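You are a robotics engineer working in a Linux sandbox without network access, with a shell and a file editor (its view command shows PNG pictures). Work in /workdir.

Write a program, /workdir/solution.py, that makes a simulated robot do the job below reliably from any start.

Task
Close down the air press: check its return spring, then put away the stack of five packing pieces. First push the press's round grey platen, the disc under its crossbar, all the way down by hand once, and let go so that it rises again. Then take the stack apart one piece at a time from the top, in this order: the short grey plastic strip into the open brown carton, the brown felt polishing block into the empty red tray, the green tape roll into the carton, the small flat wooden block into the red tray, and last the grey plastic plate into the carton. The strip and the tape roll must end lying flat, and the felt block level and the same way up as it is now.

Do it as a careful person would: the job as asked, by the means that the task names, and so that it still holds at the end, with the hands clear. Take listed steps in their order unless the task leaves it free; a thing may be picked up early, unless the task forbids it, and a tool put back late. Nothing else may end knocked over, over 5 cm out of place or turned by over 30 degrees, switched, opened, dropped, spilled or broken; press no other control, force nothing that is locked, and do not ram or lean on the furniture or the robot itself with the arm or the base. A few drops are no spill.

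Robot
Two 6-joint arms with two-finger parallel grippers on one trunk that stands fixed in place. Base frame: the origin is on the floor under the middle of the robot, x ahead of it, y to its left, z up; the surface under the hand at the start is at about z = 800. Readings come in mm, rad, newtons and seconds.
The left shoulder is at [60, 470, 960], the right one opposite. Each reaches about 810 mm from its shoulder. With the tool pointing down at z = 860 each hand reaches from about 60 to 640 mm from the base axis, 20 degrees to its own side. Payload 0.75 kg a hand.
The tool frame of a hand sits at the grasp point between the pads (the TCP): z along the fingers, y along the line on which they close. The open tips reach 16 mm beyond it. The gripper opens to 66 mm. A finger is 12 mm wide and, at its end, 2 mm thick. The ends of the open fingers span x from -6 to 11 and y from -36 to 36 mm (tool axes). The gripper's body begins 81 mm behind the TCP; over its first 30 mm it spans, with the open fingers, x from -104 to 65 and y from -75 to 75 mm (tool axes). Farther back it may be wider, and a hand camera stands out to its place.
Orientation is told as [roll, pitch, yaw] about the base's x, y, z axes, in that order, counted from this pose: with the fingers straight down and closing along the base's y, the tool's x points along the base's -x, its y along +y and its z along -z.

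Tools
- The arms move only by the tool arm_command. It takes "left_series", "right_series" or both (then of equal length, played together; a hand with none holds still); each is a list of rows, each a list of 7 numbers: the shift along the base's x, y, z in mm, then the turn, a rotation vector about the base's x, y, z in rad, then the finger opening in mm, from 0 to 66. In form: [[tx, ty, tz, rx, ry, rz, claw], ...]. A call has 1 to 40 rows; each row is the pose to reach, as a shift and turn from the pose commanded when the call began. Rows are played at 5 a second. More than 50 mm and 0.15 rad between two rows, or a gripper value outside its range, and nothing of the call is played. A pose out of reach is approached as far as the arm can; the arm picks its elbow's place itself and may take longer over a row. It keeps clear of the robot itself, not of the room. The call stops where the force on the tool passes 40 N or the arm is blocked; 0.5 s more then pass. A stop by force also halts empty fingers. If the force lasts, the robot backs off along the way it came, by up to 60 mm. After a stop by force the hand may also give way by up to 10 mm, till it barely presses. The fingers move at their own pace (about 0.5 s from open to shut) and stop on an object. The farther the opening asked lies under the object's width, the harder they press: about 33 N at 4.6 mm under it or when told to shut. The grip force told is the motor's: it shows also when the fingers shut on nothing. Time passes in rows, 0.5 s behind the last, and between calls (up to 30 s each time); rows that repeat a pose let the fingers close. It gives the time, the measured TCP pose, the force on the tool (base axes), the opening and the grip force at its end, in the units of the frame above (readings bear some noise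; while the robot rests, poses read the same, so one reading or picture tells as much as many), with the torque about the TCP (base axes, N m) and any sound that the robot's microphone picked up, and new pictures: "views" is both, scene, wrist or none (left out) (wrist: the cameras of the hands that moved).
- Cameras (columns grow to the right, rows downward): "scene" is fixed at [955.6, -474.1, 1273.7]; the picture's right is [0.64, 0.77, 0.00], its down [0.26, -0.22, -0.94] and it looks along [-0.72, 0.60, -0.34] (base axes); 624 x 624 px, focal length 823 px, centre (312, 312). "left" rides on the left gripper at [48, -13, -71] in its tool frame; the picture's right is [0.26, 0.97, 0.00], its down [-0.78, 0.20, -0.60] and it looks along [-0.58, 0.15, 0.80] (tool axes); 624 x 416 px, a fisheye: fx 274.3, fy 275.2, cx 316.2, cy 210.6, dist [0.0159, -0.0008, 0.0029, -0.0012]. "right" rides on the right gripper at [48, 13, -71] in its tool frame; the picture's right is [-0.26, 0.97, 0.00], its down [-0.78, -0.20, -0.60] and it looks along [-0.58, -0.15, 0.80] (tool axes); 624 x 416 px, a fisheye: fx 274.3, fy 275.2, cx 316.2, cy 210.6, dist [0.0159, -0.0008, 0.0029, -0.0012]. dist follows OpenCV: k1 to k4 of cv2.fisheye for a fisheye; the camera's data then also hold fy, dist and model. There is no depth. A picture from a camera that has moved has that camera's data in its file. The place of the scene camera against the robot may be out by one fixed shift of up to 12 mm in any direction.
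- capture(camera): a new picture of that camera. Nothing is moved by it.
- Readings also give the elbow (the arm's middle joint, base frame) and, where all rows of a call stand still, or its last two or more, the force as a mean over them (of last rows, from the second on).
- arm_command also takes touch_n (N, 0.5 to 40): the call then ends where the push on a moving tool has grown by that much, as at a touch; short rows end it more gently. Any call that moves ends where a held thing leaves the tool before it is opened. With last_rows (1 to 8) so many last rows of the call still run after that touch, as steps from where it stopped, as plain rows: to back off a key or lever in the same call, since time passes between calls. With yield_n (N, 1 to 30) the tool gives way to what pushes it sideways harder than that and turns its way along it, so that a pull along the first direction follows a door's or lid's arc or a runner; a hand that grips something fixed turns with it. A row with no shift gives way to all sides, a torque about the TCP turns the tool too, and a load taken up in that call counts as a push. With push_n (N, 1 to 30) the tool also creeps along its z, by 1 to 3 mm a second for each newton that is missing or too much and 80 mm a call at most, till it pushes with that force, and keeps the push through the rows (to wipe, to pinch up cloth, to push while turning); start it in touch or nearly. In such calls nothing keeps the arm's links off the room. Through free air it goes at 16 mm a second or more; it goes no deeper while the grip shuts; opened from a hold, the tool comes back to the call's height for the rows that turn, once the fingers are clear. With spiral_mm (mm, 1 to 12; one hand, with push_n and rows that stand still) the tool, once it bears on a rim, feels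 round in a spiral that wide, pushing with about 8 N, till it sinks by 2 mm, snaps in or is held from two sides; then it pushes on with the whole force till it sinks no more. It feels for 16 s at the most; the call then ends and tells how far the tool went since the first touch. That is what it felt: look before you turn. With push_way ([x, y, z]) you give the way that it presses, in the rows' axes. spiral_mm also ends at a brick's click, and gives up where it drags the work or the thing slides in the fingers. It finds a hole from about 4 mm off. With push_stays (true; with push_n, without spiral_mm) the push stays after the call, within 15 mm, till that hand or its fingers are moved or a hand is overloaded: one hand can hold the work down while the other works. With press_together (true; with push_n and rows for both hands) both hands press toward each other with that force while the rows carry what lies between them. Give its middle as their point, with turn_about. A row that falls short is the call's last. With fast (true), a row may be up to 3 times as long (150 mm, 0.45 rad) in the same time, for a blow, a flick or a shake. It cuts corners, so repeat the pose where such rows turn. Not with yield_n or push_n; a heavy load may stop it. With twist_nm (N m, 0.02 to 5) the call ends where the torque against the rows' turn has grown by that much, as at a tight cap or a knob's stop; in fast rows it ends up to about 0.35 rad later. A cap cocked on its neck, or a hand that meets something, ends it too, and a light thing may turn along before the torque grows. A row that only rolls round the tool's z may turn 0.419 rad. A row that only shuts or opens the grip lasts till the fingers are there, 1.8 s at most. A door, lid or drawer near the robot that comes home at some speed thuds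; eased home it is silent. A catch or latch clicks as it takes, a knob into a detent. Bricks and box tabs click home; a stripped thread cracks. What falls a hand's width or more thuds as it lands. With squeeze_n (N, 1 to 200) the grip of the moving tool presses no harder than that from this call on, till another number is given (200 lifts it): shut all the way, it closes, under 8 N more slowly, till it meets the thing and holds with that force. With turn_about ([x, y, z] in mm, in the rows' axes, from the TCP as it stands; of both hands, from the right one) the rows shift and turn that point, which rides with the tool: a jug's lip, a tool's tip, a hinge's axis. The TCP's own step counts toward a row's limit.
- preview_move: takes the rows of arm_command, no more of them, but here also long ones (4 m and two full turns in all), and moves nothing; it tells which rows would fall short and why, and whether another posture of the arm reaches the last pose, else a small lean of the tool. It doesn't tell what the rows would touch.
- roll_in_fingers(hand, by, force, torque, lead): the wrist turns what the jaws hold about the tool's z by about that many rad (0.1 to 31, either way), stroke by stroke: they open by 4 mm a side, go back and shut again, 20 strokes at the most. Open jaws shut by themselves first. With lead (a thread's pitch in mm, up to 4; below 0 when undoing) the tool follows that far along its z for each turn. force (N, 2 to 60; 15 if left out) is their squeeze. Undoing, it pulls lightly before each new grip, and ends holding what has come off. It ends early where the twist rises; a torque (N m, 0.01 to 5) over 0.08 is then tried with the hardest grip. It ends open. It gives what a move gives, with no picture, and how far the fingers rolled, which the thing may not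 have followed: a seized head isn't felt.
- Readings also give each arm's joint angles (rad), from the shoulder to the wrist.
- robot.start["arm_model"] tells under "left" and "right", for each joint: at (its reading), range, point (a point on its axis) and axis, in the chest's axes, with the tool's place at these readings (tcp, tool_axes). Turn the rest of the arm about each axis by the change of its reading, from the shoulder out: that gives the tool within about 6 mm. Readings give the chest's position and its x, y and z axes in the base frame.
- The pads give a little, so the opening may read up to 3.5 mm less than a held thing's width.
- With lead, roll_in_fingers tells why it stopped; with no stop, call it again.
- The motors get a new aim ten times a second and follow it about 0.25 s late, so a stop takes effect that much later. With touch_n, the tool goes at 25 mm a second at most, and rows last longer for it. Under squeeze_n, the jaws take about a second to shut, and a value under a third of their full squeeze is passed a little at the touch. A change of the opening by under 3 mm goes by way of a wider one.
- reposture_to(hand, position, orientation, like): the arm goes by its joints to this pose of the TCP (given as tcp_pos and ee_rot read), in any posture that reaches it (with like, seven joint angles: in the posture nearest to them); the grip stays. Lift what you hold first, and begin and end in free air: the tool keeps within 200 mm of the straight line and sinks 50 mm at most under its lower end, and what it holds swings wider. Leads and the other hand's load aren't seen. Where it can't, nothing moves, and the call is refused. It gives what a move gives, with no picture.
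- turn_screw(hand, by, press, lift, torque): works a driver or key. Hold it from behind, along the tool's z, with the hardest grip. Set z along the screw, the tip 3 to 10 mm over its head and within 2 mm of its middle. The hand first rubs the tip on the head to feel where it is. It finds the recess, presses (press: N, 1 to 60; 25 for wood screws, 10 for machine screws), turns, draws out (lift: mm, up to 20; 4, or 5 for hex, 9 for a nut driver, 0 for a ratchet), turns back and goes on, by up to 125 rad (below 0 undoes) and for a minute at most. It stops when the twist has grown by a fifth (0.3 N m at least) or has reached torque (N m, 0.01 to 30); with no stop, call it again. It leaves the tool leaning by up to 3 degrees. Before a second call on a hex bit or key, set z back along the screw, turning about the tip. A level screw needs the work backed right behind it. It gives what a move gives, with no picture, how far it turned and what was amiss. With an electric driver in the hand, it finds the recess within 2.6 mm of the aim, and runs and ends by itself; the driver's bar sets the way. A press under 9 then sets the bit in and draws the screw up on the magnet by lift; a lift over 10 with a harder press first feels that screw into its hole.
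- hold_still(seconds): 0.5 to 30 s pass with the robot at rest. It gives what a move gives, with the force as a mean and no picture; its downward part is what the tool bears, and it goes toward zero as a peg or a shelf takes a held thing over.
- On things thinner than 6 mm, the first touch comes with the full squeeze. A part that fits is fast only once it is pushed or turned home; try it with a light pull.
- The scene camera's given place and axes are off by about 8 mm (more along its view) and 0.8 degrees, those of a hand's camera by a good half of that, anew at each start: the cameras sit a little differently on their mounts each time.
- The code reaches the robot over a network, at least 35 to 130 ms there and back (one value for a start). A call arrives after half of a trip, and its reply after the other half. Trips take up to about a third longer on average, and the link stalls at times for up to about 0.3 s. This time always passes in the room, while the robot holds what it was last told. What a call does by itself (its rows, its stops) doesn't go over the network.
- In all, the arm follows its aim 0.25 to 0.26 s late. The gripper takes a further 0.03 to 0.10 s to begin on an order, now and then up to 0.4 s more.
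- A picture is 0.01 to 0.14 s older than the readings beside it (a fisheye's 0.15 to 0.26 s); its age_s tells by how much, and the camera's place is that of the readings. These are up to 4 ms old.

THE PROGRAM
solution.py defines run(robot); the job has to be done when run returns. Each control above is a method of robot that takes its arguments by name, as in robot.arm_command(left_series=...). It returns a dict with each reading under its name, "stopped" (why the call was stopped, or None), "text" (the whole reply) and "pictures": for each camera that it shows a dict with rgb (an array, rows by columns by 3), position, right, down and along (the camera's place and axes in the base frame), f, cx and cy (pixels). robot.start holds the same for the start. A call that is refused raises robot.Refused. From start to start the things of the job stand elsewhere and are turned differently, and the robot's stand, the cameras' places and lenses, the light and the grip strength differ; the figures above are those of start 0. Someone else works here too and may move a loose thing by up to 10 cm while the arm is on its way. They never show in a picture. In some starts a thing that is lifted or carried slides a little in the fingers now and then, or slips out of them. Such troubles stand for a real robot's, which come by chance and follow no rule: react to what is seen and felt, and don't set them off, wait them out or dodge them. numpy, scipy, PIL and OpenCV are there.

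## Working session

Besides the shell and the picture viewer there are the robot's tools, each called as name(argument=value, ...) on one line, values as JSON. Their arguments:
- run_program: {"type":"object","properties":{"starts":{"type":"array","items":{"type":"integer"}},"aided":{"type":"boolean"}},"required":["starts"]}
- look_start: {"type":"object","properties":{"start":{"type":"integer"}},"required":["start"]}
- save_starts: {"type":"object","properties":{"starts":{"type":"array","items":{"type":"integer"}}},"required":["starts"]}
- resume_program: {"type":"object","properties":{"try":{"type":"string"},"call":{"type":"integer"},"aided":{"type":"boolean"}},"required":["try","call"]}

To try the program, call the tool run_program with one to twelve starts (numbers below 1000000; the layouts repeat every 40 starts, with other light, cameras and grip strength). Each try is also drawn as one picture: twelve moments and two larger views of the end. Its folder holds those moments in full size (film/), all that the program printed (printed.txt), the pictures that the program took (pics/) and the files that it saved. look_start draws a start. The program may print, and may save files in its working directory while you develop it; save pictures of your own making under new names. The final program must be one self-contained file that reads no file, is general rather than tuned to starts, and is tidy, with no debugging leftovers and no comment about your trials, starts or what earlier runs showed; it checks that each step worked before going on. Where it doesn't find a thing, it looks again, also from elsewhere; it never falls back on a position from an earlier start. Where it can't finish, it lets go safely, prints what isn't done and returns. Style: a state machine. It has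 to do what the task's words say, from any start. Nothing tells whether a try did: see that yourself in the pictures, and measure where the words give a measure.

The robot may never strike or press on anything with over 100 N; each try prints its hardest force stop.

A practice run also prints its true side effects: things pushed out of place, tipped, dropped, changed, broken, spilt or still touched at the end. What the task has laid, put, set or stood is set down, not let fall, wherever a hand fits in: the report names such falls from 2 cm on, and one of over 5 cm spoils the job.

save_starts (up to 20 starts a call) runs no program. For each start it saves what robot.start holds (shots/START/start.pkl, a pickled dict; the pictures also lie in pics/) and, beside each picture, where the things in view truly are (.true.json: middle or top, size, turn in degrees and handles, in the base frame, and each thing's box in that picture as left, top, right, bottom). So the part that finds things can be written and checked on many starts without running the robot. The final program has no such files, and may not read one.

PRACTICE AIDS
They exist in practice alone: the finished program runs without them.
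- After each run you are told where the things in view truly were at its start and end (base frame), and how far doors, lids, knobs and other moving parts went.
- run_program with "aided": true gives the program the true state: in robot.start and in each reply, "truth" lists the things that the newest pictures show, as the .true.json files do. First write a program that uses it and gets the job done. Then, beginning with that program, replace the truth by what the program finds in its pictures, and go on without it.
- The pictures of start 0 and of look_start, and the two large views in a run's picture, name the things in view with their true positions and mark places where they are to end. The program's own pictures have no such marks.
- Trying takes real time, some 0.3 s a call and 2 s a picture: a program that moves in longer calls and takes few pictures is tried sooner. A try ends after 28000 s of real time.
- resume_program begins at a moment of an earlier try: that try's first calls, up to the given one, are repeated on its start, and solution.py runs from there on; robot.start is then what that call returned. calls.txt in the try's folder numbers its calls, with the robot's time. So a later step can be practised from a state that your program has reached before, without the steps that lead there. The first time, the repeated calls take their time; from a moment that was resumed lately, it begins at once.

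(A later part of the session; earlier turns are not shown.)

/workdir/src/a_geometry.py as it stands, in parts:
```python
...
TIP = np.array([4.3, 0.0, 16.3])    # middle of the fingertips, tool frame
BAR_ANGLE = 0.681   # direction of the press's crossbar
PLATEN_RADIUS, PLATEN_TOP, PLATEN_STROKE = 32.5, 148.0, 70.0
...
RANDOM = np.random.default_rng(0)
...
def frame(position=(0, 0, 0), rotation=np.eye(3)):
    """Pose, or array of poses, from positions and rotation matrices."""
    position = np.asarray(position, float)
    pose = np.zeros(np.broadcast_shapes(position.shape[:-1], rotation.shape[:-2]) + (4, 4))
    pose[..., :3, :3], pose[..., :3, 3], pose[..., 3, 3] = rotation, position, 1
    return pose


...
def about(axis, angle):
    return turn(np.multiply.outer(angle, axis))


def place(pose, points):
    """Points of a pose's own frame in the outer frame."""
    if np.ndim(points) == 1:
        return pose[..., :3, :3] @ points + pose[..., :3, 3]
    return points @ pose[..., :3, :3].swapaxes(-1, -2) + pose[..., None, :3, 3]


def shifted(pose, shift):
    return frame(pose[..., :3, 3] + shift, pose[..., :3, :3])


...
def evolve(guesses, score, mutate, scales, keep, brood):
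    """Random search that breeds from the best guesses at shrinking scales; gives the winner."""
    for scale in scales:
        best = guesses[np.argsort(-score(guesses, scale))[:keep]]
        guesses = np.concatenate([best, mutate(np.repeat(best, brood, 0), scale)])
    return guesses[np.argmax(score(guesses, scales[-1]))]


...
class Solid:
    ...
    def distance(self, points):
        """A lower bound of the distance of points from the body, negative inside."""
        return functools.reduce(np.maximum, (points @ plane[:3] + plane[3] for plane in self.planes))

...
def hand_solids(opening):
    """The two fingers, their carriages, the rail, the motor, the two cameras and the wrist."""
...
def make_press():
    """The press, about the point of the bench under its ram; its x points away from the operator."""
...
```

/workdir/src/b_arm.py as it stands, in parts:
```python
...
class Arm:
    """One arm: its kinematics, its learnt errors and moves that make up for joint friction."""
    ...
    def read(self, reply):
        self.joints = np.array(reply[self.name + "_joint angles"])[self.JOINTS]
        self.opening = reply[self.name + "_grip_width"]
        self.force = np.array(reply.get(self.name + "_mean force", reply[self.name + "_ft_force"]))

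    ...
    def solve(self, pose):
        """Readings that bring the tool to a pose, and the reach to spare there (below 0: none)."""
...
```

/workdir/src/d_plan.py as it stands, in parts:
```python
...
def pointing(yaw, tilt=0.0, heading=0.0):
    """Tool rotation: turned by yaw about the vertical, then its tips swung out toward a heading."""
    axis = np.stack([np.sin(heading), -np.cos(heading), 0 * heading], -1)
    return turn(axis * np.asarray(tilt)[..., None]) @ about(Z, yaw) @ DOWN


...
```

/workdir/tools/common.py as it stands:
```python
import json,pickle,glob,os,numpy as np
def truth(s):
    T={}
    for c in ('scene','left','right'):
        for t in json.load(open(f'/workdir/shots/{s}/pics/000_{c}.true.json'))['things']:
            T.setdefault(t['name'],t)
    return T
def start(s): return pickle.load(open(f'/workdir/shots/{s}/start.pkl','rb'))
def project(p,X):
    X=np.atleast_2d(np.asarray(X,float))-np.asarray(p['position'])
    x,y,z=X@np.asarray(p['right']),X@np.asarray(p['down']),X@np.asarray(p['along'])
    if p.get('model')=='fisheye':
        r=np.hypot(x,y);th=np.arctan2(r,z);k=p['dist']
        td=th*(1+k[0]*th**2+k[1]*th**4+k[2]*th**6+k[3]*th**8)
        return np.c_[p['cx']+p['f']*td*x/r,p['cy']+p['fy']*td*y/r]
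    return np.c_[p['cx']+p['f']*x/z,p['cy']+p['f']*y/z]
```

View /workdir/tmp/a.png

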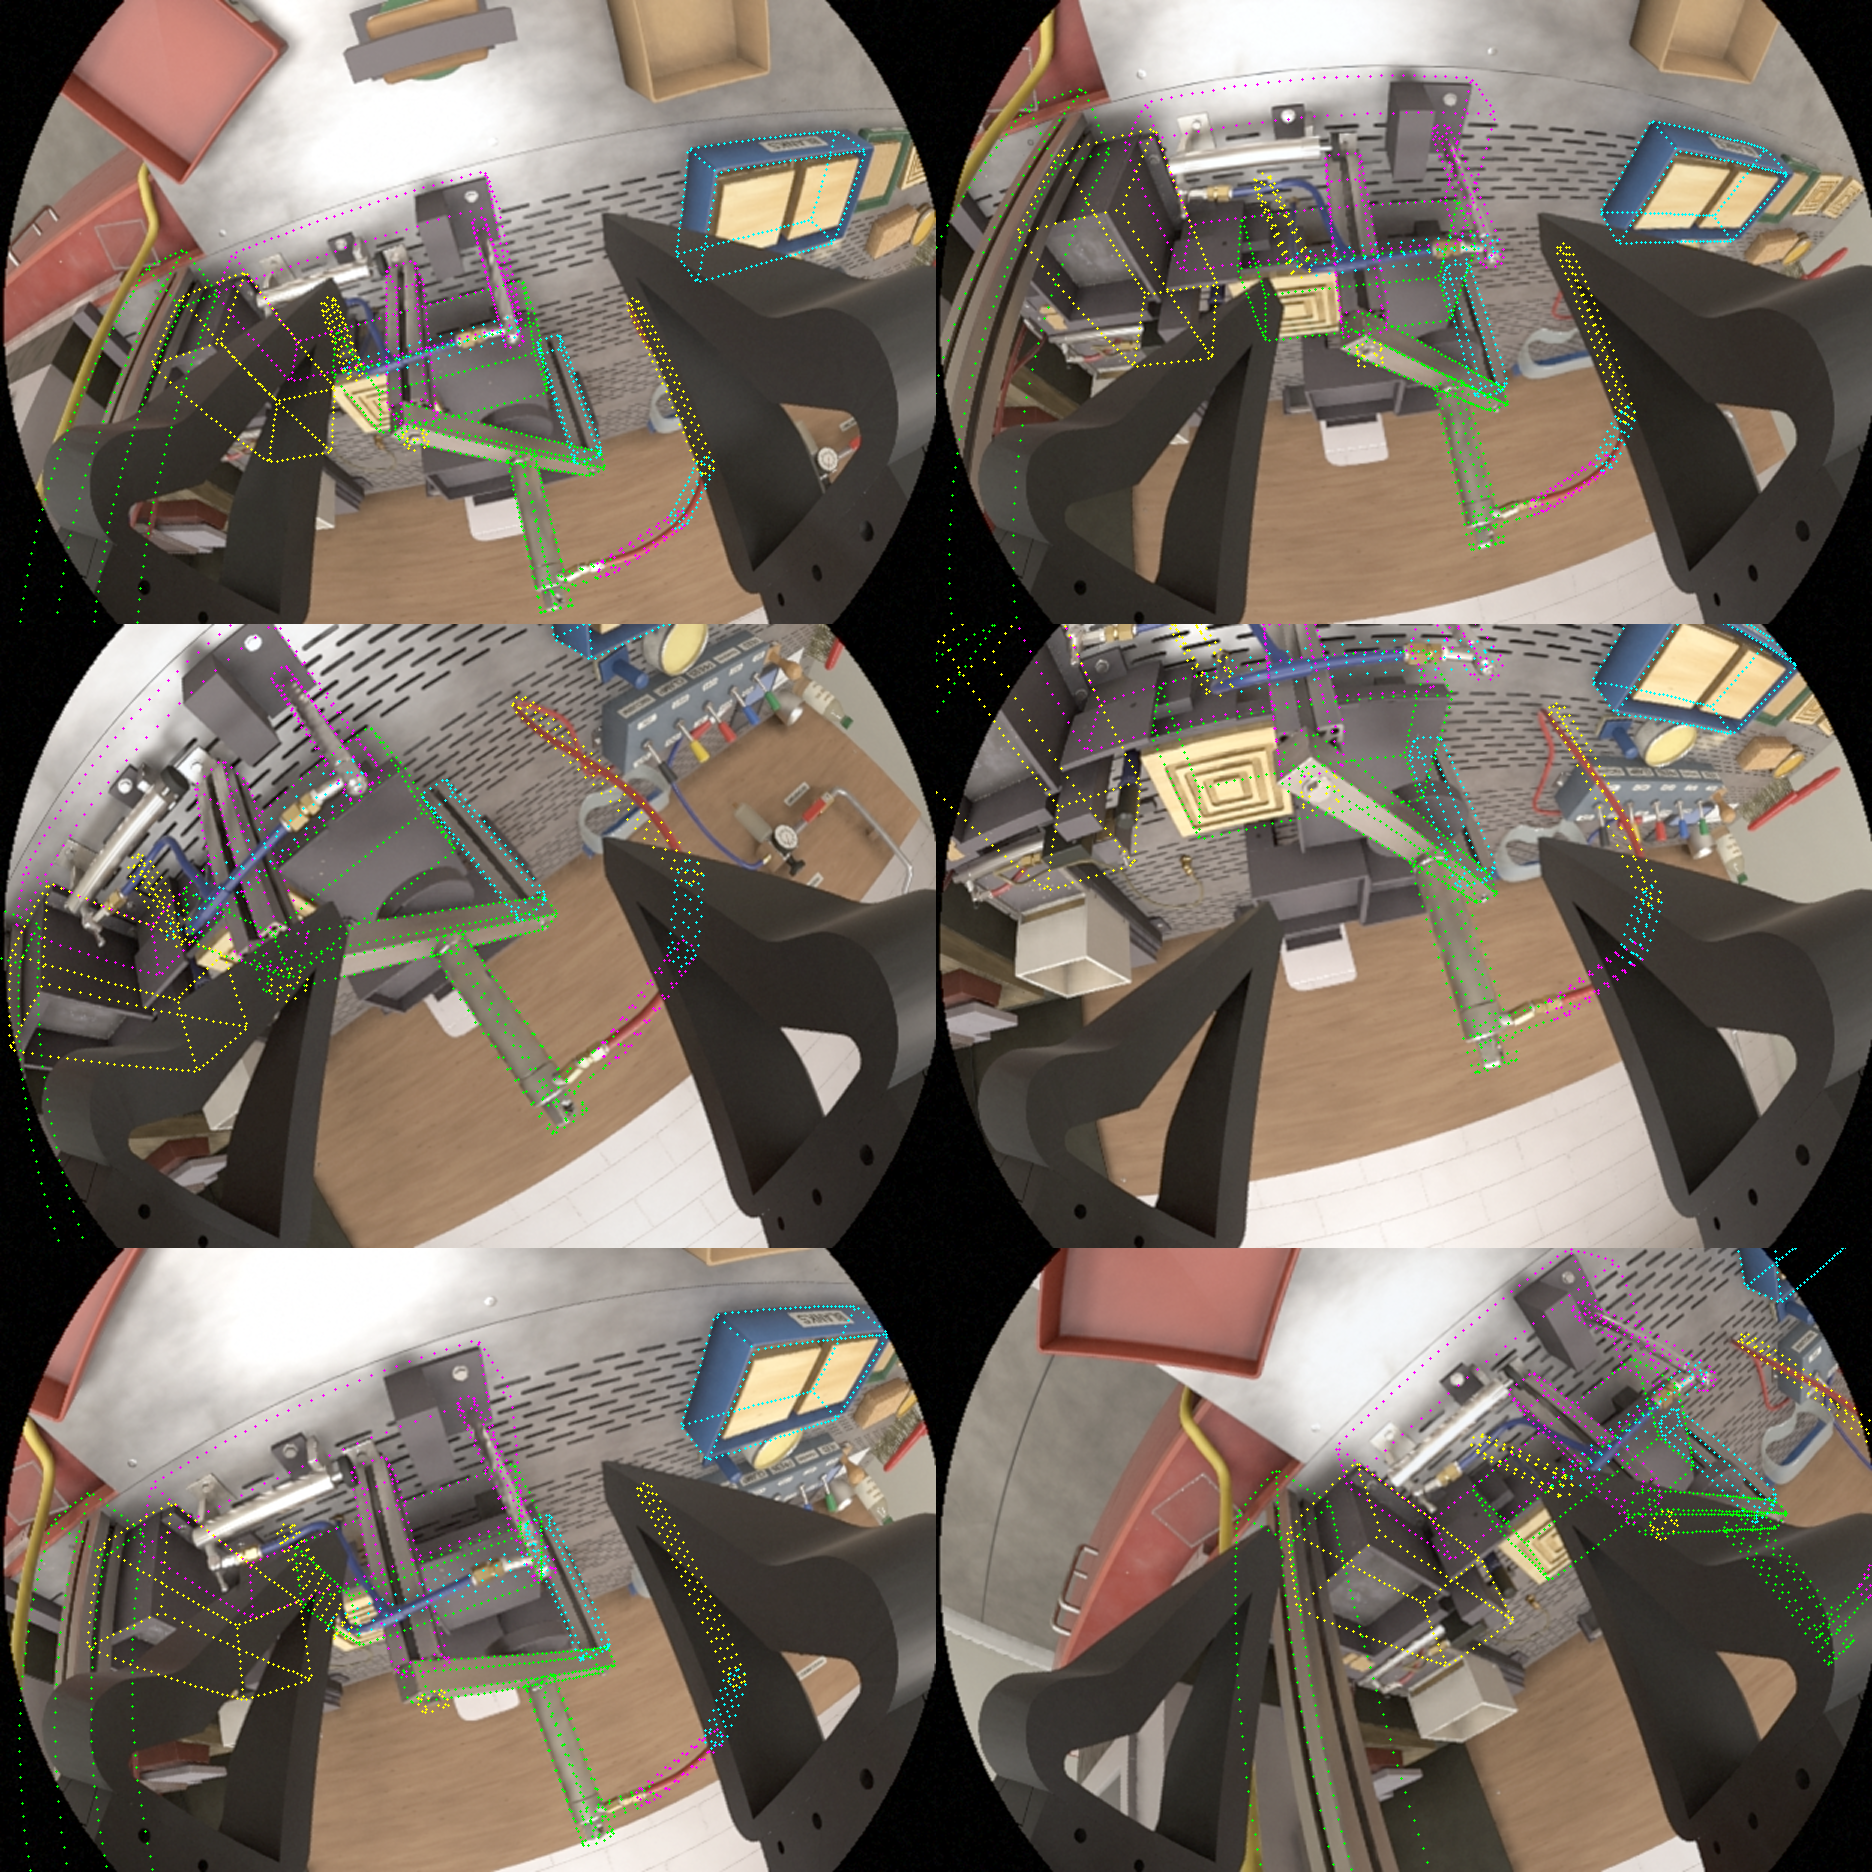

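```bash
cd /workdir && cat > tools/t8.py <<'E'
exec(open('/workdir/tools/dev.py').read())
hand=hand_solids(0)
def stroke(press,p,shares):
    p=p[:,None];ang=p[...,2:5]+np.clip(shares,0,1)[:,None]*p[...,5:8]
    R=pointing(*np.moveaxis(ang,-1,0))
    spot=np.stack(np.broadcast_arrays(p[...,0],p[...,1],PLATEN_TOP-PLATEN_STROKE*shares),-1)@about(Z,BAR_ANGLE).T
    tip=TIP-X*5.1*np.clip(R[...,2,0:1]*8,-1,1)
    return frame(place(press.pose,spot)-(R@tip[...,None])[...,0],R)
def gaps(press,poses,detail=False):
    pts=np.vstack([s.points for s in press.body]);own=np.concatenate([[i]*len(s.points) for i,s in enumerate(press.body)]);ok=(pts[:,2]>65)&(pts[:,1]>-110)&(pts[:,0]<30);pts=pts[ok]
    rel=(inv(press.pose)@poses).astype('f4');E=place(inv(rel),pts.astype('f4'))
    D=[s.distance(E) for s in hand]
    g=np.array([d.min(-1) for d in D])
    if detail: return g,np.array([own[ok][d.argmin(-1)] for d in D])
    return g
if __name__=='__main__':
  for hnd,xy in [('right',(651,-43)),('left',(651,-43)),('right',(651,-93)),('left',(651,-93)),('right',(651,-143)),('right',(651,-193)),('right',(701,-93)),('right',(701,-143)),('right',(751,-193))]:
    a=Arm(types.SimpleNamespace(start=start(0)),hnd);press=make_press();press.pose=frame(xy+(800,));t0=time.time()
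    sh=np.array([0,.35,.6,.8,1.])
    def score(p,scale):
        P=stroke(press,p,sh);sp=a.solve(shifted(P,Z*8))[1].min(1)
        g=np.full(len(p),-40.);ok=sp>-10
        G=gaps(press,P[ok]);G[:2]*=1.6;rim=PLATEN_RADIUS-norm(p[ok,:2],axis=1)
        g[ok]=-1.5*np.log(np.exp(-G/1.5).sum((0,2))+np.exp(-1.3*rim/1.5))
        return g+np.minimum(sp,0)*2-3*norm(p[:,5:],axis=1)
    for y0 in (0,1.57,-1.57,3.14):
        n=600;G=np.c_[np.zeros(n),np.full(n,23),y0+RANDOM.uniform(-.8,.8,n),RANDOM.uniform(.3,1.3,n),RANDOM.uniform(-1.1,.8,n),np.zeros((n,3))]
        p=evolve(G,score,lambda p,s:p+s*RANDOM.normal(size=p.shape)*[3,2,.2,.08,.15,.2,.08,.15],(1,.8,.6,.5,.4,.3,.2,.15,.1),6,20)
        P=stroke(press,p[None],sh)[0];g,w=gaps(press,P,True);i=np.unravel_index(g[2:].argmin(),g[2:].shape)
        print(hnd,xy,'score %.1f'%score(p[None],0)[0],p[:2],np.degrees(p[2:]).round(),'finger %.1f body %.1f'%(g[:2].min(),g[2:].min()),'part',i[0]+2,'at',sh[i[1]],'vs',w[2:][i],'%.0fs'%(time.time()-t0),flush=True)
E
python3 tools/t8.py
```

```text
right (651, -43) score -6.4 [-13.3  29.1] [16. 56.  4.  1. -4. -5.] finger 5.6 body -4.9 part 4 at 1.0 vs 5 1s
right (651, -43) score -10.0 [ 1.4 23.3] [64. 53. 20. -9. -7. -7.] finger 1.9 body -8.3 part 6 at 0.8 vs 6 2s
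right (651, -43) score -7.3 [-17.   29.3] [-30.  61.  -6.  11. -12.   4.] finger 0.3 body -5.3 part 4 at 1.0 vs 6 3s
right (651, -43) score -10.8 [-7.2 23.5] [161.  49.  11.   4.  -1.  -7.] finger 3.8 body -10.1 part 4 at 1.0 vs 6 4s
left (651, -43) score 6.7 [-8.7 23.4] [-70.  62. -34. -19.  -5. -22.] finger 7.5 body 10.7 part 4 at 0.6 vs 11 1s
left (651, -43) score 8.0 [-6.9 22.7] [ 87.  63. -36.   2. -10. -12.] finger 7.7 body 11.4 part 4 at 0.8 vs 11 1s
left (651, -43) score 12.3 [-3.7 21.4] [-135.   58.  -31.    2.    0.  -13.] finger 9.2 body 16.5 part 7 at 1.0 vs 5 2s
left (651, -43) score 12.1 [-4.2 21.5] [222.  59. -32.   4.   1. -11.] finger 9.2 body 16.3 part 7 at 1.0 vs 5 3s
right (651, -93) score -3.2 [ 2.3 24.8] [69. 47.  3.  8. -7. -2.] finger 8.4 body -0.6 part 4 at 1.0 vs 5 1s
right (651, -93) score 0.6 [20.  19.6] [70. 58.  0.  4. -7. -1.] finger 8.6 body 2.2 part 6 at 0.8 vs 6 2s
right (651, -93) score -1.9 [-0.9 21.9] [-143.   52.   -8.    3.   -7.   -1.] finger 9.0 body -0.9 part 4 at 1.0 vs 5 2s
right (651, -93) score -0.4 [ 0.6 29.1] [186.  49.  -3.   1.  -5.  -4.] finger 10.3 body 1.0 part 4 at 1.0 vs 5 3s
left (651, -93) score 3.6 [-4.6 27.3] [-61.  69. -41.  -5.  -4.  -3.] finger 7.3 body 5.3 part 4 at 1.0 vs 5 0s
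left (651, -93) score 2.4 [ 3.3 24. ] [ 69.  70. -45.   3.  -3.  -4.] finger 11.0 body 5.4 part 4 at 0.8 vs 11 1s
left (651, -93) score 10.7 [ 0.7 23.3] [-113.   72.  -39.   -3.   -4.    0.] finger 9.8 body 15.3 part 7 at 1.0 vs 5 1s
left (651, -93) score 12.2 [-1.7 22.3] [226.  70. -36.   5.  -3.  -6.] finger 10.0 body 17.5 part 7 at 1.0 vs 5 2s
right (651, -143) score 1.7 [-1.7 21.6] [-40.  52. -17.  14.  -4.  -8.] finger 4.8 body 3.6 part 4 at 1.0 vs 6 1s
right (651, -143) score 3.5 [ 3.3 24.1] [ 69.  50.  -7.  10. -10. -11.] finger 8.3 body 6.0 part 6 at 1.0 vs 5 2s
right (651, -143) score 7.2 [ 4.1 25.8] [-122.   71.  -24.    4.    5.   -2.] finger 9.4 body 10.2 part 7 at 1.0 vs 5 2s
right (651, -143) score 6.8 [ 0.6 25.9] [235.  69. -23.   1.   2.  -5.] finger 9.1 body 8.3 part 7 at 1.0 vs 5 3s
right (651, -193) score 3.2 [ 3.9 22.9] [-31.  70. -19.  11. -19.  -8.] finger 7.8 body 6.1 part 4 at 1.0 vs 5 1s
right (651, -193) score 7.2 [ 5.4 21.9] [ 70.  56. -15.  15. -10. -18.] finger 8.4 body 10.4 part 4 at 0.0 vs 9 2s
right (651, -193) score 13.3 [-1.9 21.2] [-131.   79.  -36.    1.    2.   -0.] finger 10.1 body 17.9 part 4 at 1.0 vs 5 2s
right (651, -193) score 12.6 [-3.4 21.8] [224.  70. -38.   2.   1.  -2.] finger 9.6 body 16.6 part 7 at 1.0 vs 5 3s
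right (701, -93) score -10.0 [ 7.7 23.5] [45. 60.  8. -1. -4. -1.] finger 11.2 body -9.1 part 6 at 0.6 vs 6 1s
right (701, -93) score -10.0 [ 7.9 24.2] [45. 60. 12. -1. -4. -5.] finger 9.1 body -8.9 part 6 at 0.6 vs 6 1s
right (701, -93) score -12.4 [ 2.2 23.6] [-80.  55.   7.  -2.  -2.  -2.] finger 6.8 body -10.9 part 4 at 1.0 vs 6 2s
right (701, -93) score -10.1 [ 2.8 20.7] [199.  58.   3.  -3.  -5.  -0.] finger 7.6 body -8.8 part 4 at 1.0 vs 6 2s
right (701, -143) score -3.3 [ 8.9 21.8] [ 65.  57.   5.  15. -10.  -4.] finger 9.2 body -1.0 part 4 at 1.0 vs 5 1s
right (701, -143) score -1.2 [11.5 23.1] [80. 52.  1.  1. -4. -2.] finger 10.0 body 1.2 part 6 at 1.0 vs 6 1s
right (701, -143) score -4.6 [-11.8  27.7] [-66.  41.   2.   5.  -6.  -1.] finger 3.3 body -3.9 part 4 at 1.0 vs 6 2s
right (701, -143) score -1.4 [ 0.6 30.6] [193.  50.  -1.  -3.  -7.  -3.] finger 9.4 body 0.1 part 4 at 1.0 vs 5 2s
right (751, -193) score -5.7 [-12.8  27.9] [55. 72. -8.  1. -1. -9.] finger 0.8 body -3.4 part 6 at 0.8 vs 6 1s
right (751, -193) score -5.8 [ 8.5 20.2] [79. 55.  2.  1.  2. -5.] finger 8.5 body -4.6 part 6 at 0.8 vs 6 1s
right (751, -193) score -9.6 [ 8.2 25.5] [-26.  56.   2.   8.  -2.  -5.] finger 6.3 body -8.2 part 4 at 1.0 vs 6 2s
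right (751, -193) score -6.3 [ 8.2 22.4] [174.  55.   1.   5.  -4.  -1.] finger 6.1 body -4.8 part 5 at 1.0 vs 5 3s
```

```bash
cd /workdir && cat > tools/t8.py <<'E'
exec(open('/workdir/tools/dev.py').read())
def stroke(press,p,shares,off):
    p=p[:,None];ang=p[...,2:5]+np.clip(shares,0,1)[:,None]*p[...,5:8]
    R=pointing(*np.moveaxis(ang,-1,0))
    spot=np.stack(np.broadcast_arrays(p[...,0],p[...,1],PLATEN_TOP-PLATEN_STROKE*shares),-1)@about(Z,BAR_ANGLE).T
    tip=TIP+Y*off-X*5.1*np.clip(R[...,2,0:1]*8,-1,1)
    return frame(place(press.pose,spot)-(R@tip[...,None])[...,0],R)
def gaps(press,poses,hand,detail=False):
    pts=np.vstack([s.points for s in press.body]);own=np.concatenate([[i]*len(s.points) for i,s in enumerate(press.body)]);ok=(pts[:,2]>65)&(pts[:,1]>-130)&(pts[:,0]<100);pts=pts[ok]
    rel=(inv(press.pose)@poses).astype('f4');E=place(inv(rel),pts.astype('f4'))
    D=[s.distance(E) for s in hand]
    g=np.array([d.min(-1) for d in D])
    if detail: return g,np.array([own[ok][d.argmin(-1)] for d in D])
    return g
if __name__=='__main__':
  for hnd,xy in [('right',(651,-43)),('right',(651,-93)),('right',(651,-143)),('right',(701,-93)),('right',(701,-143)),('right',(751,-193))]:
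    a=Arm(types.SimpleNamespace(start=start(0)),hnd);press=make_press();press.pose=frame(xy+(800,));t0=time.time()
    sh=np.array([0,.2,.4,.6,.8,1.]);out=[]
    for side,off,y0 in itertools.product((1,-1),(-33,0,33),(0,1.57,-1.57,3.14)):
        hand=hand_solids(abs(off)*2)
        def score(p,scale):
            P=stroke(press,p,sh,off);sp=a.solve(shifted(P,Z*8))[1].min(1)
            g=np.full(len(p),-40.);ok=sp>-10
            if ok.any():
                G=gaps(press,P[ok],hand);G[:2]*=1.6;rim=PLATEN_RADIUS-norm(p[ok,:2],axis=1)
                g[ok]=-1.5*np.log(np.exp(-G.min(2)/1.5).sum(0)+np.exp(-1.3*rim/1.5))+np.minimum(rim-6,0)*2
            return g+np.minimum(sp,0)*2-3*norm(p[:,5:],axis=1)
        n=800;G=np.c_[np.zeros(n),np.full(n,23*side),y0+RANDOM.uniform(-.8,.8,n),RANDOM.uniform(.3,1.3,n),RANDOM.uniform(-.8,1.4,n),np.zeros((n,3))]
        p=evolve(G,score,lambda p,s:p+s*RANDOM.normal(size=p.shape)*[3,2,.2,.08,.15,.2,.08,.15],(1,1,.8,.8,.6,.6,.5,.4,.4,.3,.3,.2,.2,.15,.1),6,20)
        P=stroke(press,p[None],sh,off)[0];g,w=gaps(press,P,hand,True);i=np.unravel_index(g[2:].argmin(),g[2:].shape);sc=score(p[None],0)[0]
        out.append((sc,' '.join(map(str,(hnd,xy,side,off,'score %.1f'%sc,p[:2],np.degrees(p[2:]).round(),'finger %.1f body %.1f'%(g[:2].min(),g[2:].min()),'part',i[0]+2,'at',sh[i[1]],'vs',w[2:][i])))))
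    out.sort(reverse=True)
    for o in out[:6]+[o for o in out if ') -1 ' in o[1]][:1]: print(o[1],flush=True)
E
python3 tools/t8.py
```

```text
right (651, -43) -1 33 score 11.4 [  1.1 -21.8] [26. 72. 71. -3. -2. -4.] finger 10.3 body 13.2 part 6 at 0.8 vs 1
right (651, -43) -1 33 score 11.1 [-10.6 -20.4] [25. 67. 74. -5. -1. -2.] finger 9.0 body 14.1 part 6 at 1.0 vs 1
right (651, -43) -1 33 score 10.5 [-11.9 -19.5] [ 1. 72. 78. 15. -6. -6.] finger 8.7 body 13.4 part 6 at 0.4 vs 1
right (651, -43) -1 0 score 9.8 [ -3.6 -23.1] [115.  76.  80.  12.   4.  -2.] finger 8.0 body 12.9 part 4 at 1.0 vs 7
right (651, -43) -1 0 score 9.7 [ -7.4 -23.2] [-86.  78.  80.   1.  -3.  -3.] finger 9.0 body 11.9 part 4 at 1.0 vs 1
right (651, -43) -1 33 score 9.3 [ -2.  -24.1] [143.  81.  75.  -3.   2.  -1.] finger 6.6 body 14.1 part 4 at 1.0 vs 1
right (651, -43) -1 33 score 11.4 [  1.1 -21.8] [26. 72. 71. -3. -2. -4.] finger 10.3 body 13.2 part 6 at 0.8 vs 1
right (651, -93) -1 33 score 14.0 [ -1.1 -20.4] [ 37.  79.  74. -12.  -6.  -1.] finger 11.1 body 17.2 part 6 at 0.8 vs 1
right (651, -93) -1 33 score 13.9 [ -2.4 -21. ] [32. 70. 76. -2. -1. -2.] finger 10.5 body 17.3 part 4 at 0.8 vs 1
right (651, -93) -1 33 score 13.4 [  2.4 -20.5] [22. 65. 74.  4.  6. -2.] finger 9.6 body 16.1 part 6 at 0.0 vs 1
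right (651, -93) -1 -33 score 12.7 [  1.2 -21.2] [-114.   72.   74.    7.   -1.   -2.] finger 10.2 body 14.3 part 4 at 1.0 vs 1
right (651, -93) -1 -33 score 12.4 [ -3.2 -21.9] [251.  72.  75.   2.  -5.  -2.] finger 10.1 body 14.7 part 4 at 1.0 vs 1
right (651, -93) -1 -33 score 12.3 [  0.1 -22.1] [-101.   76.   74.   -6.   -2.   -2.] finger 9.5 body 15.1 part 4 at 1.0 vs 1
right (651, -93) -1 33 score 14.0 [ -1.1 -20.4] [ 37.  79.  74. -12.  -6.  -1.] finger 11.1 body 17.2 part 6 at 0.8 vs 1
right (651, -143) -1 33 score 15.1 [ -0.2 -19.8] [34. 76. 78. -0. -0. -4.] finger 10.4 body 19.2 part 4 at 1.0 vs 1
right (651, -143) -1 33 score 14.9 [ -0.2 -20. ] [33. 80. 77.  1. -8. -2.] finger 10.5 body 19.5 part 4 at 0.8 vs 1
right (651, -143) -1 33 score 14.5 [  0.3 -20. ] [ 32.  80.  78.   9. -12.  -2.] finger 10.5 body 18.6 part 4 at 1.0 vs 1
right (651, -143) -1 -33 score 14.1 [  0.9 -20.6] [-106.   76.   75.    0.   -3.   -1.] finger 9.6 body 18.6 part 4 at 0.6 vs 0
right (651, -143) -1 -33 score 13.7 [ -0.3 -20.4] [250.  74.  77.   6.  -7.  -1.] finger 9.5 body 17.4 part 4 at 0.0 vs 1
right (651, -143) -1 0 score 12.9 [ -6.4 -20.5] [57. 84. 85. -0.  3. -3.] finger 9.7 body 15.6 part 4 at 1.0 vs 1
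right (651, -143) -1 33 score 15.1 [ -0.2 -19.8] [34. 76. 78. -0. -0. -4.] finger 10.4 body 19.2 part 4 at 1.0 vs 1
right (701, -93) -1 33 score 6.9 [-17.  -18.8] [-1. 75. 67.  0. -7. -3.] finger 7.6 body 8.0 part 6 at 0.6 vs 1
right (701, -93) -1 33 score 5.2 [-13.2 -22.5] [  6.  81.  64.  -2. -13.  -2.] finger 7.6 body 6.7 part 6 at 0.8 vs 1
right (701, -93) -1 33 score 5.0 [ -8.6 -24.4] [137.  78.  66.  -1.   1.   1.] finger 4.0 body 7.4 part 3 at 0.4 vs 1
right (701, -93) -1 33 score 3.6 [  0.4 -23.5] [-37.  87.  53.   0.  -0.  -0.] finger 8.7 body 4.3 part 6 at 0.0 vs 1
right (701, -93) -1 -33 score 3.3 [-12.  -23.3] [-80.  84.  63.  -4.  -5.  -1.] finger 4.1 body 4.6 part 2 at 1.0 vs 1
right (701, -93) -1 0 score 3.2 [ -7.  -25.4] [133.  74.  70.  -8.  -0.  -2.] finger 3.7 body 5.3 part 4 at 0.8 vs 7
right (701, -93) -1 33 score 6.9 [-17.  -18.8] [-1. 75. 67.  0. -7. -3.] finger 7.6 body 8.0 part 6 at 0.6 vs 1
right (701, -143) -1 33 score 7.9 [-14.2 -21. ] [ 9. 75. 69.  0. -5. -3.] finger 9.1 body 9.8 part 6 at 0.8 vs 1
right (701, -143) -1 33 score 7.5 [-14.  -21.3] [14. 70. 66. -4.  3. -1.] finger 8.2 body 9.7 part 4 at 0.8 vs 1
right (701, -143) -1 33 score 7.5 [-15.  -21.1] [ 4. 65. 69. -1.  2. -2.] finger 9.7 body 8.9 part 6 at 0.2 vs 1
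right (701, -143) -1 0 score 6.1 [ -6.5 -25.3] [126.  70.  72.   3.   3.   1.] finger 5.3 body 8.3 part 7 at 1.0 vs 0
right (701, -143) -1 -33 score 6.0 [-10.  -23.9] [-75.  79.  66.  -5.   0.  -2.] finger 5.3 body 8.4 part 2 at 1.0 vs 1
right (701, -143) -1 0 score 5.6 [-12.4 -22.8] [156.  64.  70. -20.   4.   5.] finger 5.8 body 8.6 part 7 at 1.0 vs 6
right (701, -143) -1 33 score 7.9 [-14.2 -21. ] [ 9. 75. 69.  0. -5. -3.] finger 9.1 body 9.8 part 6 at 0.8 vs 1
right (751, -193) -1 33 score 1.6 [ -2.7 -25.7] [-39.  86.  47.   2.  -9.  -1.] finger 5.1 body 2.9 part 6 at 0.2 vs 1
right (751, -193) -1 33 score 1.1 [  1.4 -19.1] [-36.  85.  52.   2. -10.  -2.] finger 3.8 body 2.2 part 6 at 0.0 vs 1
right (751, -193) 1 -33 score 0.6 [ 6.5 24.1] [ -8.  66.   4.   4. -12.   3.] finger 5.5 body 2.2 part 6 at 1.0 vs 6
right (751, -193) 1 0 score 0.3 [22.2 14.2] [82. 67. -1. -2. -0. -2.] finger 4.3 body 1.5 part 6 at 0.6 vs 6
right (751, -193) 1 -33 score -0.0 [ 2.  26.5] [-5. 57.  8. -4. -4. -1.] finger 4.0 body 1.3 part 4 at 1.0 vs 6
right (751, -193) 1 33 score -1.5 [20.2 17.1] [-182.   63.   10.   -8.   -4.   -2.] finger 0.5 body -0.3 part 4 at 0.8 vs 5
right (751, -193) -1 33 score 1.6 [ -2.7 -25.7] [-39.  86.  47.   2.  -9.  -1.] finger 5.1 body 2.9 part 6 at 0.2 vs 1
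```

```bash
cd /workdir && sed -i 's/itertools.product((1,-1),(-33,0,33),(0,1.57,-1.57,3.14))/itertools.product((1,),(-33,0,33),(0,.8,1.57,2.4,-.8,-1.57,-2.4,3.14))/; s/out\[:6\]+.*\]\[:1\]/out[:7]/' tools/t8.py && time python3 tools/t8.py
```

```text
right (651, -43) 1 -33 score -2.5 [14.1 19.3] [-18.  70.   9.  -6.  -8.   4.] finger -0.0 body -0.9 part 4 at 0.8 vs 6
right (651, -43) 1 33 score -2.8 [ 5.1 25.8] [-174.   58.   15.   -5.   -9.    7.] finger 0.2 body -1.3 part 4 at 0.8 vs 0
right (651, -43) 1 -33 score -2.8 [13.6 20.4] [-59.  64.  11.  22.  -9.   9.] finger 0.3 body -0.7 part 4 at 0.8 vs 6
right (651, -43) 1 -33 score -3.0 [ 8.9 23.8] [-22.  64.  12.   1.  -8.   3.] finger -0.7 body -1.1 part 4 at 0.8 vs 6
right (651, -43) 1 33 score -3.3 [ 6.6 25.5] [188.  60.  16.  -5. -10.   6.] finger 0.2 body -2.0 part 4 at 1.0 vs 5
right (651, -43) 1 33 score -4.1 [ 7.6 25.3] [158.  61.  15.  22. -10.   9.] finger -1.0 body -0.6 part 4 at 0.6 vs 0
right (651, -43) 1 33 score -4.3 [ 7.3 22.4] [171.  61.  14.   4.  -9.  10.] finger -1.0 body -2.2 part 4 at 0.8 vs 6
right (651, -93) 1 -33 score 4.9 [ 6.9 24.3] [ -4.  62.  -1.   2. -11.   3.] finger 6.9 body 7.0 part 7 at 0.6 vs 9
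right (651, -93) 1 -33 score 4.9 [12.1 21.8] [-1. 63.  1.  2. -9.  0.] finger 6.8 body 6.8 part 4 at 1.0 vs 5
right (651, -93) 1 -33 score 4.7 [ 7.5 23.2] [ -3.  62.   2.   3. -10.  -1.] finger 6.9 body 6.7 part 6 at 0.8 vs 5
right (651, -93) 1 -33 score 4.0 [ 1.1 22.4] [-7. 58.  2. -2. -7. -2.] finger 6.1 body 5.9 part 6 at 0.8 vs 5
right (651, -93) 1 33 score 3.2 [-2.4 25.9] [-152.   44.    7.   -2.   -7.    0.] finger 5.5 body 4.4 part 4 at 1.0 vs 5
right (651, -93) 1 33 score 3.2 [-3.3 26.2] [-150.   43.    8.   -5.   -7.   -0.] finger 5.6 body 4.2 part 4 at 1.0 vs 5
right (651, -93) 1 33 score 2.9 [-1.3 26. ] [207.  47.   3.   3. -11.   4.] finger 7.1 body 4.2 part 4 at 1.0 vs 5
right (651, -143) 1 33 score 9.5 [ 0.9 23.1] [-125.   70.  -24.    3.   -6.   -4.] finger 11.3 body 11.1 part 7 at 0.8 vs 5
right (651, -143) 1 33 score 9.1 [-6.9 22.7] [-144.   42.  -12.    1.   -9.   -4.] finger 13.1 body 10.8 part 7 at 1.0 vs 5
right (651, -143) 1 33 score 9.0 [ 2.4 23.5] [197.  46.  -7. -11.  -6.  -2.] finger 9.4 body 11.1 part 4 at 1.0 vs 5
right (651, -143) 1 33 score 8.9 [-7.7 22.3] [217.  41.  -8.  -0.  -7.  -7.] finger 12.2 body 10.5 part 7 at 1.0 vs 5
right (651, -143) 1 -33 score 8.8 [ 3.5 24.5] [-121.   90.  -26.    4.   -3.   -1.] finger 8.0 body 10.9 part 4 at 1.0 vs 5
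right (651, -143) 1 0 score 8.5 [ 1.6 24.2] [-123.   74.  -24.    2.    2.   -3.] finger 8.7 body 10.3 part 7 at 1.0 vs 5
right (651, -143) 1 0 score 8.5 [ 1.8 24.5] [-127.   79.  -26.    7.   -2.   -2.] finger 8.1 body 10.8 part 7 at 1.0 vs 5
right (701, -93) 1 -33 score -2.5 [14.3 21.8] [-30.  71.   9.   8. -11.   5.] finger 0.5 body -1.2 part 4 at 0.8 vs 6
right (701, -93) 1 -33 score -2.8 [12.4 23.3] [-19.  66.  12.  -4.  -6.   5.] finger -0.1 body -1.2 part 4 at 0.6 vs 0
right (701, -93) 1 -33 score -2.8 [ 8.5 24.9] [-11.  67.   9.   3.  -9.   5.] finger 2.2 body -1.5 part 6 at 1.0 vs 5
right (701, -93) 1 33 score -3.7 [ 3.5 23.5] [194.  68.   8. -13. -18.  16.] finger 0.5 body -1.6 part 4 at 0.8 vs 0
right (701, -93) 1 33 score -3.9 [ 7.4 24.5] [173.  61.  15.   4.  -9.  10.] finger -0.8 body -2.2 part 4 at 0.8 vs 6
right (701, -93) 1 33 score -4.1 [-1.5 25.6] [-180.   57.   14.    3.   -9.    9.] finger -0.5 body -3.0 part 4 at 1.0 vs 5
right (701, -93) 1 33 score -4.2 [ 7.8 22.9] [160.  61.  15.  17. -10.   9.] finger -0.4 body -1.6 part 4 at 0.8 vs 1
right (701, -143) 1 -33 score 4.3 [ 7.  24.9] [-10.  62.  -0.   8. -10.   3.] finger 7.1 body 6.1 part 6 at 1.0 vs 5
right (701, -143) 1 -33 score 4.1 [ 5.2 22.9] [-6. 61.  1. -0. -9.  1.] finger 5.3 body 5.5 part 4 at 1.0 vs 5
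right (701, -143) 1 -33 score 3.8 [ 3.9 24.4] [-7. 56.  3.  0. -4.  0.] finger 6.0 body 5.7 part 6 at 0.8 vs 5
right (701, -143) 1 -33 score 3.8 [ 4.2 24.5] [-17.  61.   4.  11. -10.  -1.] finger 5.7 body 6.3 part 6 at 1.0 vs 5
right (701, -143) 1 33 score 1.4 [-1.6 25.2] [204.  47.  11.   1.  -9.  -0.] finger 2.8 body 2.6 part 4 at 1.0 vs 5
right (701, -143) 1 33 score 1.3 [-6.5 24.6] [-165.   48.    7.  -11.   -7.    3.] finger 3.0 body 2.5 part 4 at 1.0 vs 5
right (701, -143) 1 33 score 1.0 [-3.5 24.7] [182.  49.  10.   6.  -8.  -1.] finger 2.3 body 2.8 part 4 at 0.8 vs 0
right (751, -193) 1 -33 score 0.9 [11.8 23.6] [-0. 61.  6. -2. -5.  2.] finger 4.5 body 2.2 part 6 at 0.6 vs 5
right (751, -193) 1 -33 score 0.6 [10.4 24. ] [-14.  67.  10.   8. -11.  -2.] finger 3.5 body 2.1 part 4 at 1.0 vs 5
right (751, -193) 1 -33 score -0.0 [ 2.  26.5] [-5. 57.  8. -4. -4. -1.] finger 4.0 body 1.3 part 4 at 1.0 vs 6
right (751, -193) 1 0 score -1.3 [14.9 20.9] [79. 57.  5.  2.  0. -7.] finger 8.4 body -0.1 part 6 at 0.8 vs 6
right (751, -193) 1 33 score -1.4 [ 1.3 25.9] [-184.   56.    8.    5.  -10.   11.] finger 1.5 body 0.4 part 4 at 1.0 vs 5
right (751, -193) 1 -33 score -1.5 [-12.   23.6] [ 69.  69. -20.   2.   0.   2.] finger 1.2 body -0.5 part 6 at 0.4 vs 6
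right (751, -193) 1 33 score -1.5 [12.  23.6] [79. 75. -8.  3. -6.  3.] finger -0.1 body 0.6 part 6 at 1.0 vs 6
real	4m38.862s
user	3m49.848s
sys	0m34.066s
```

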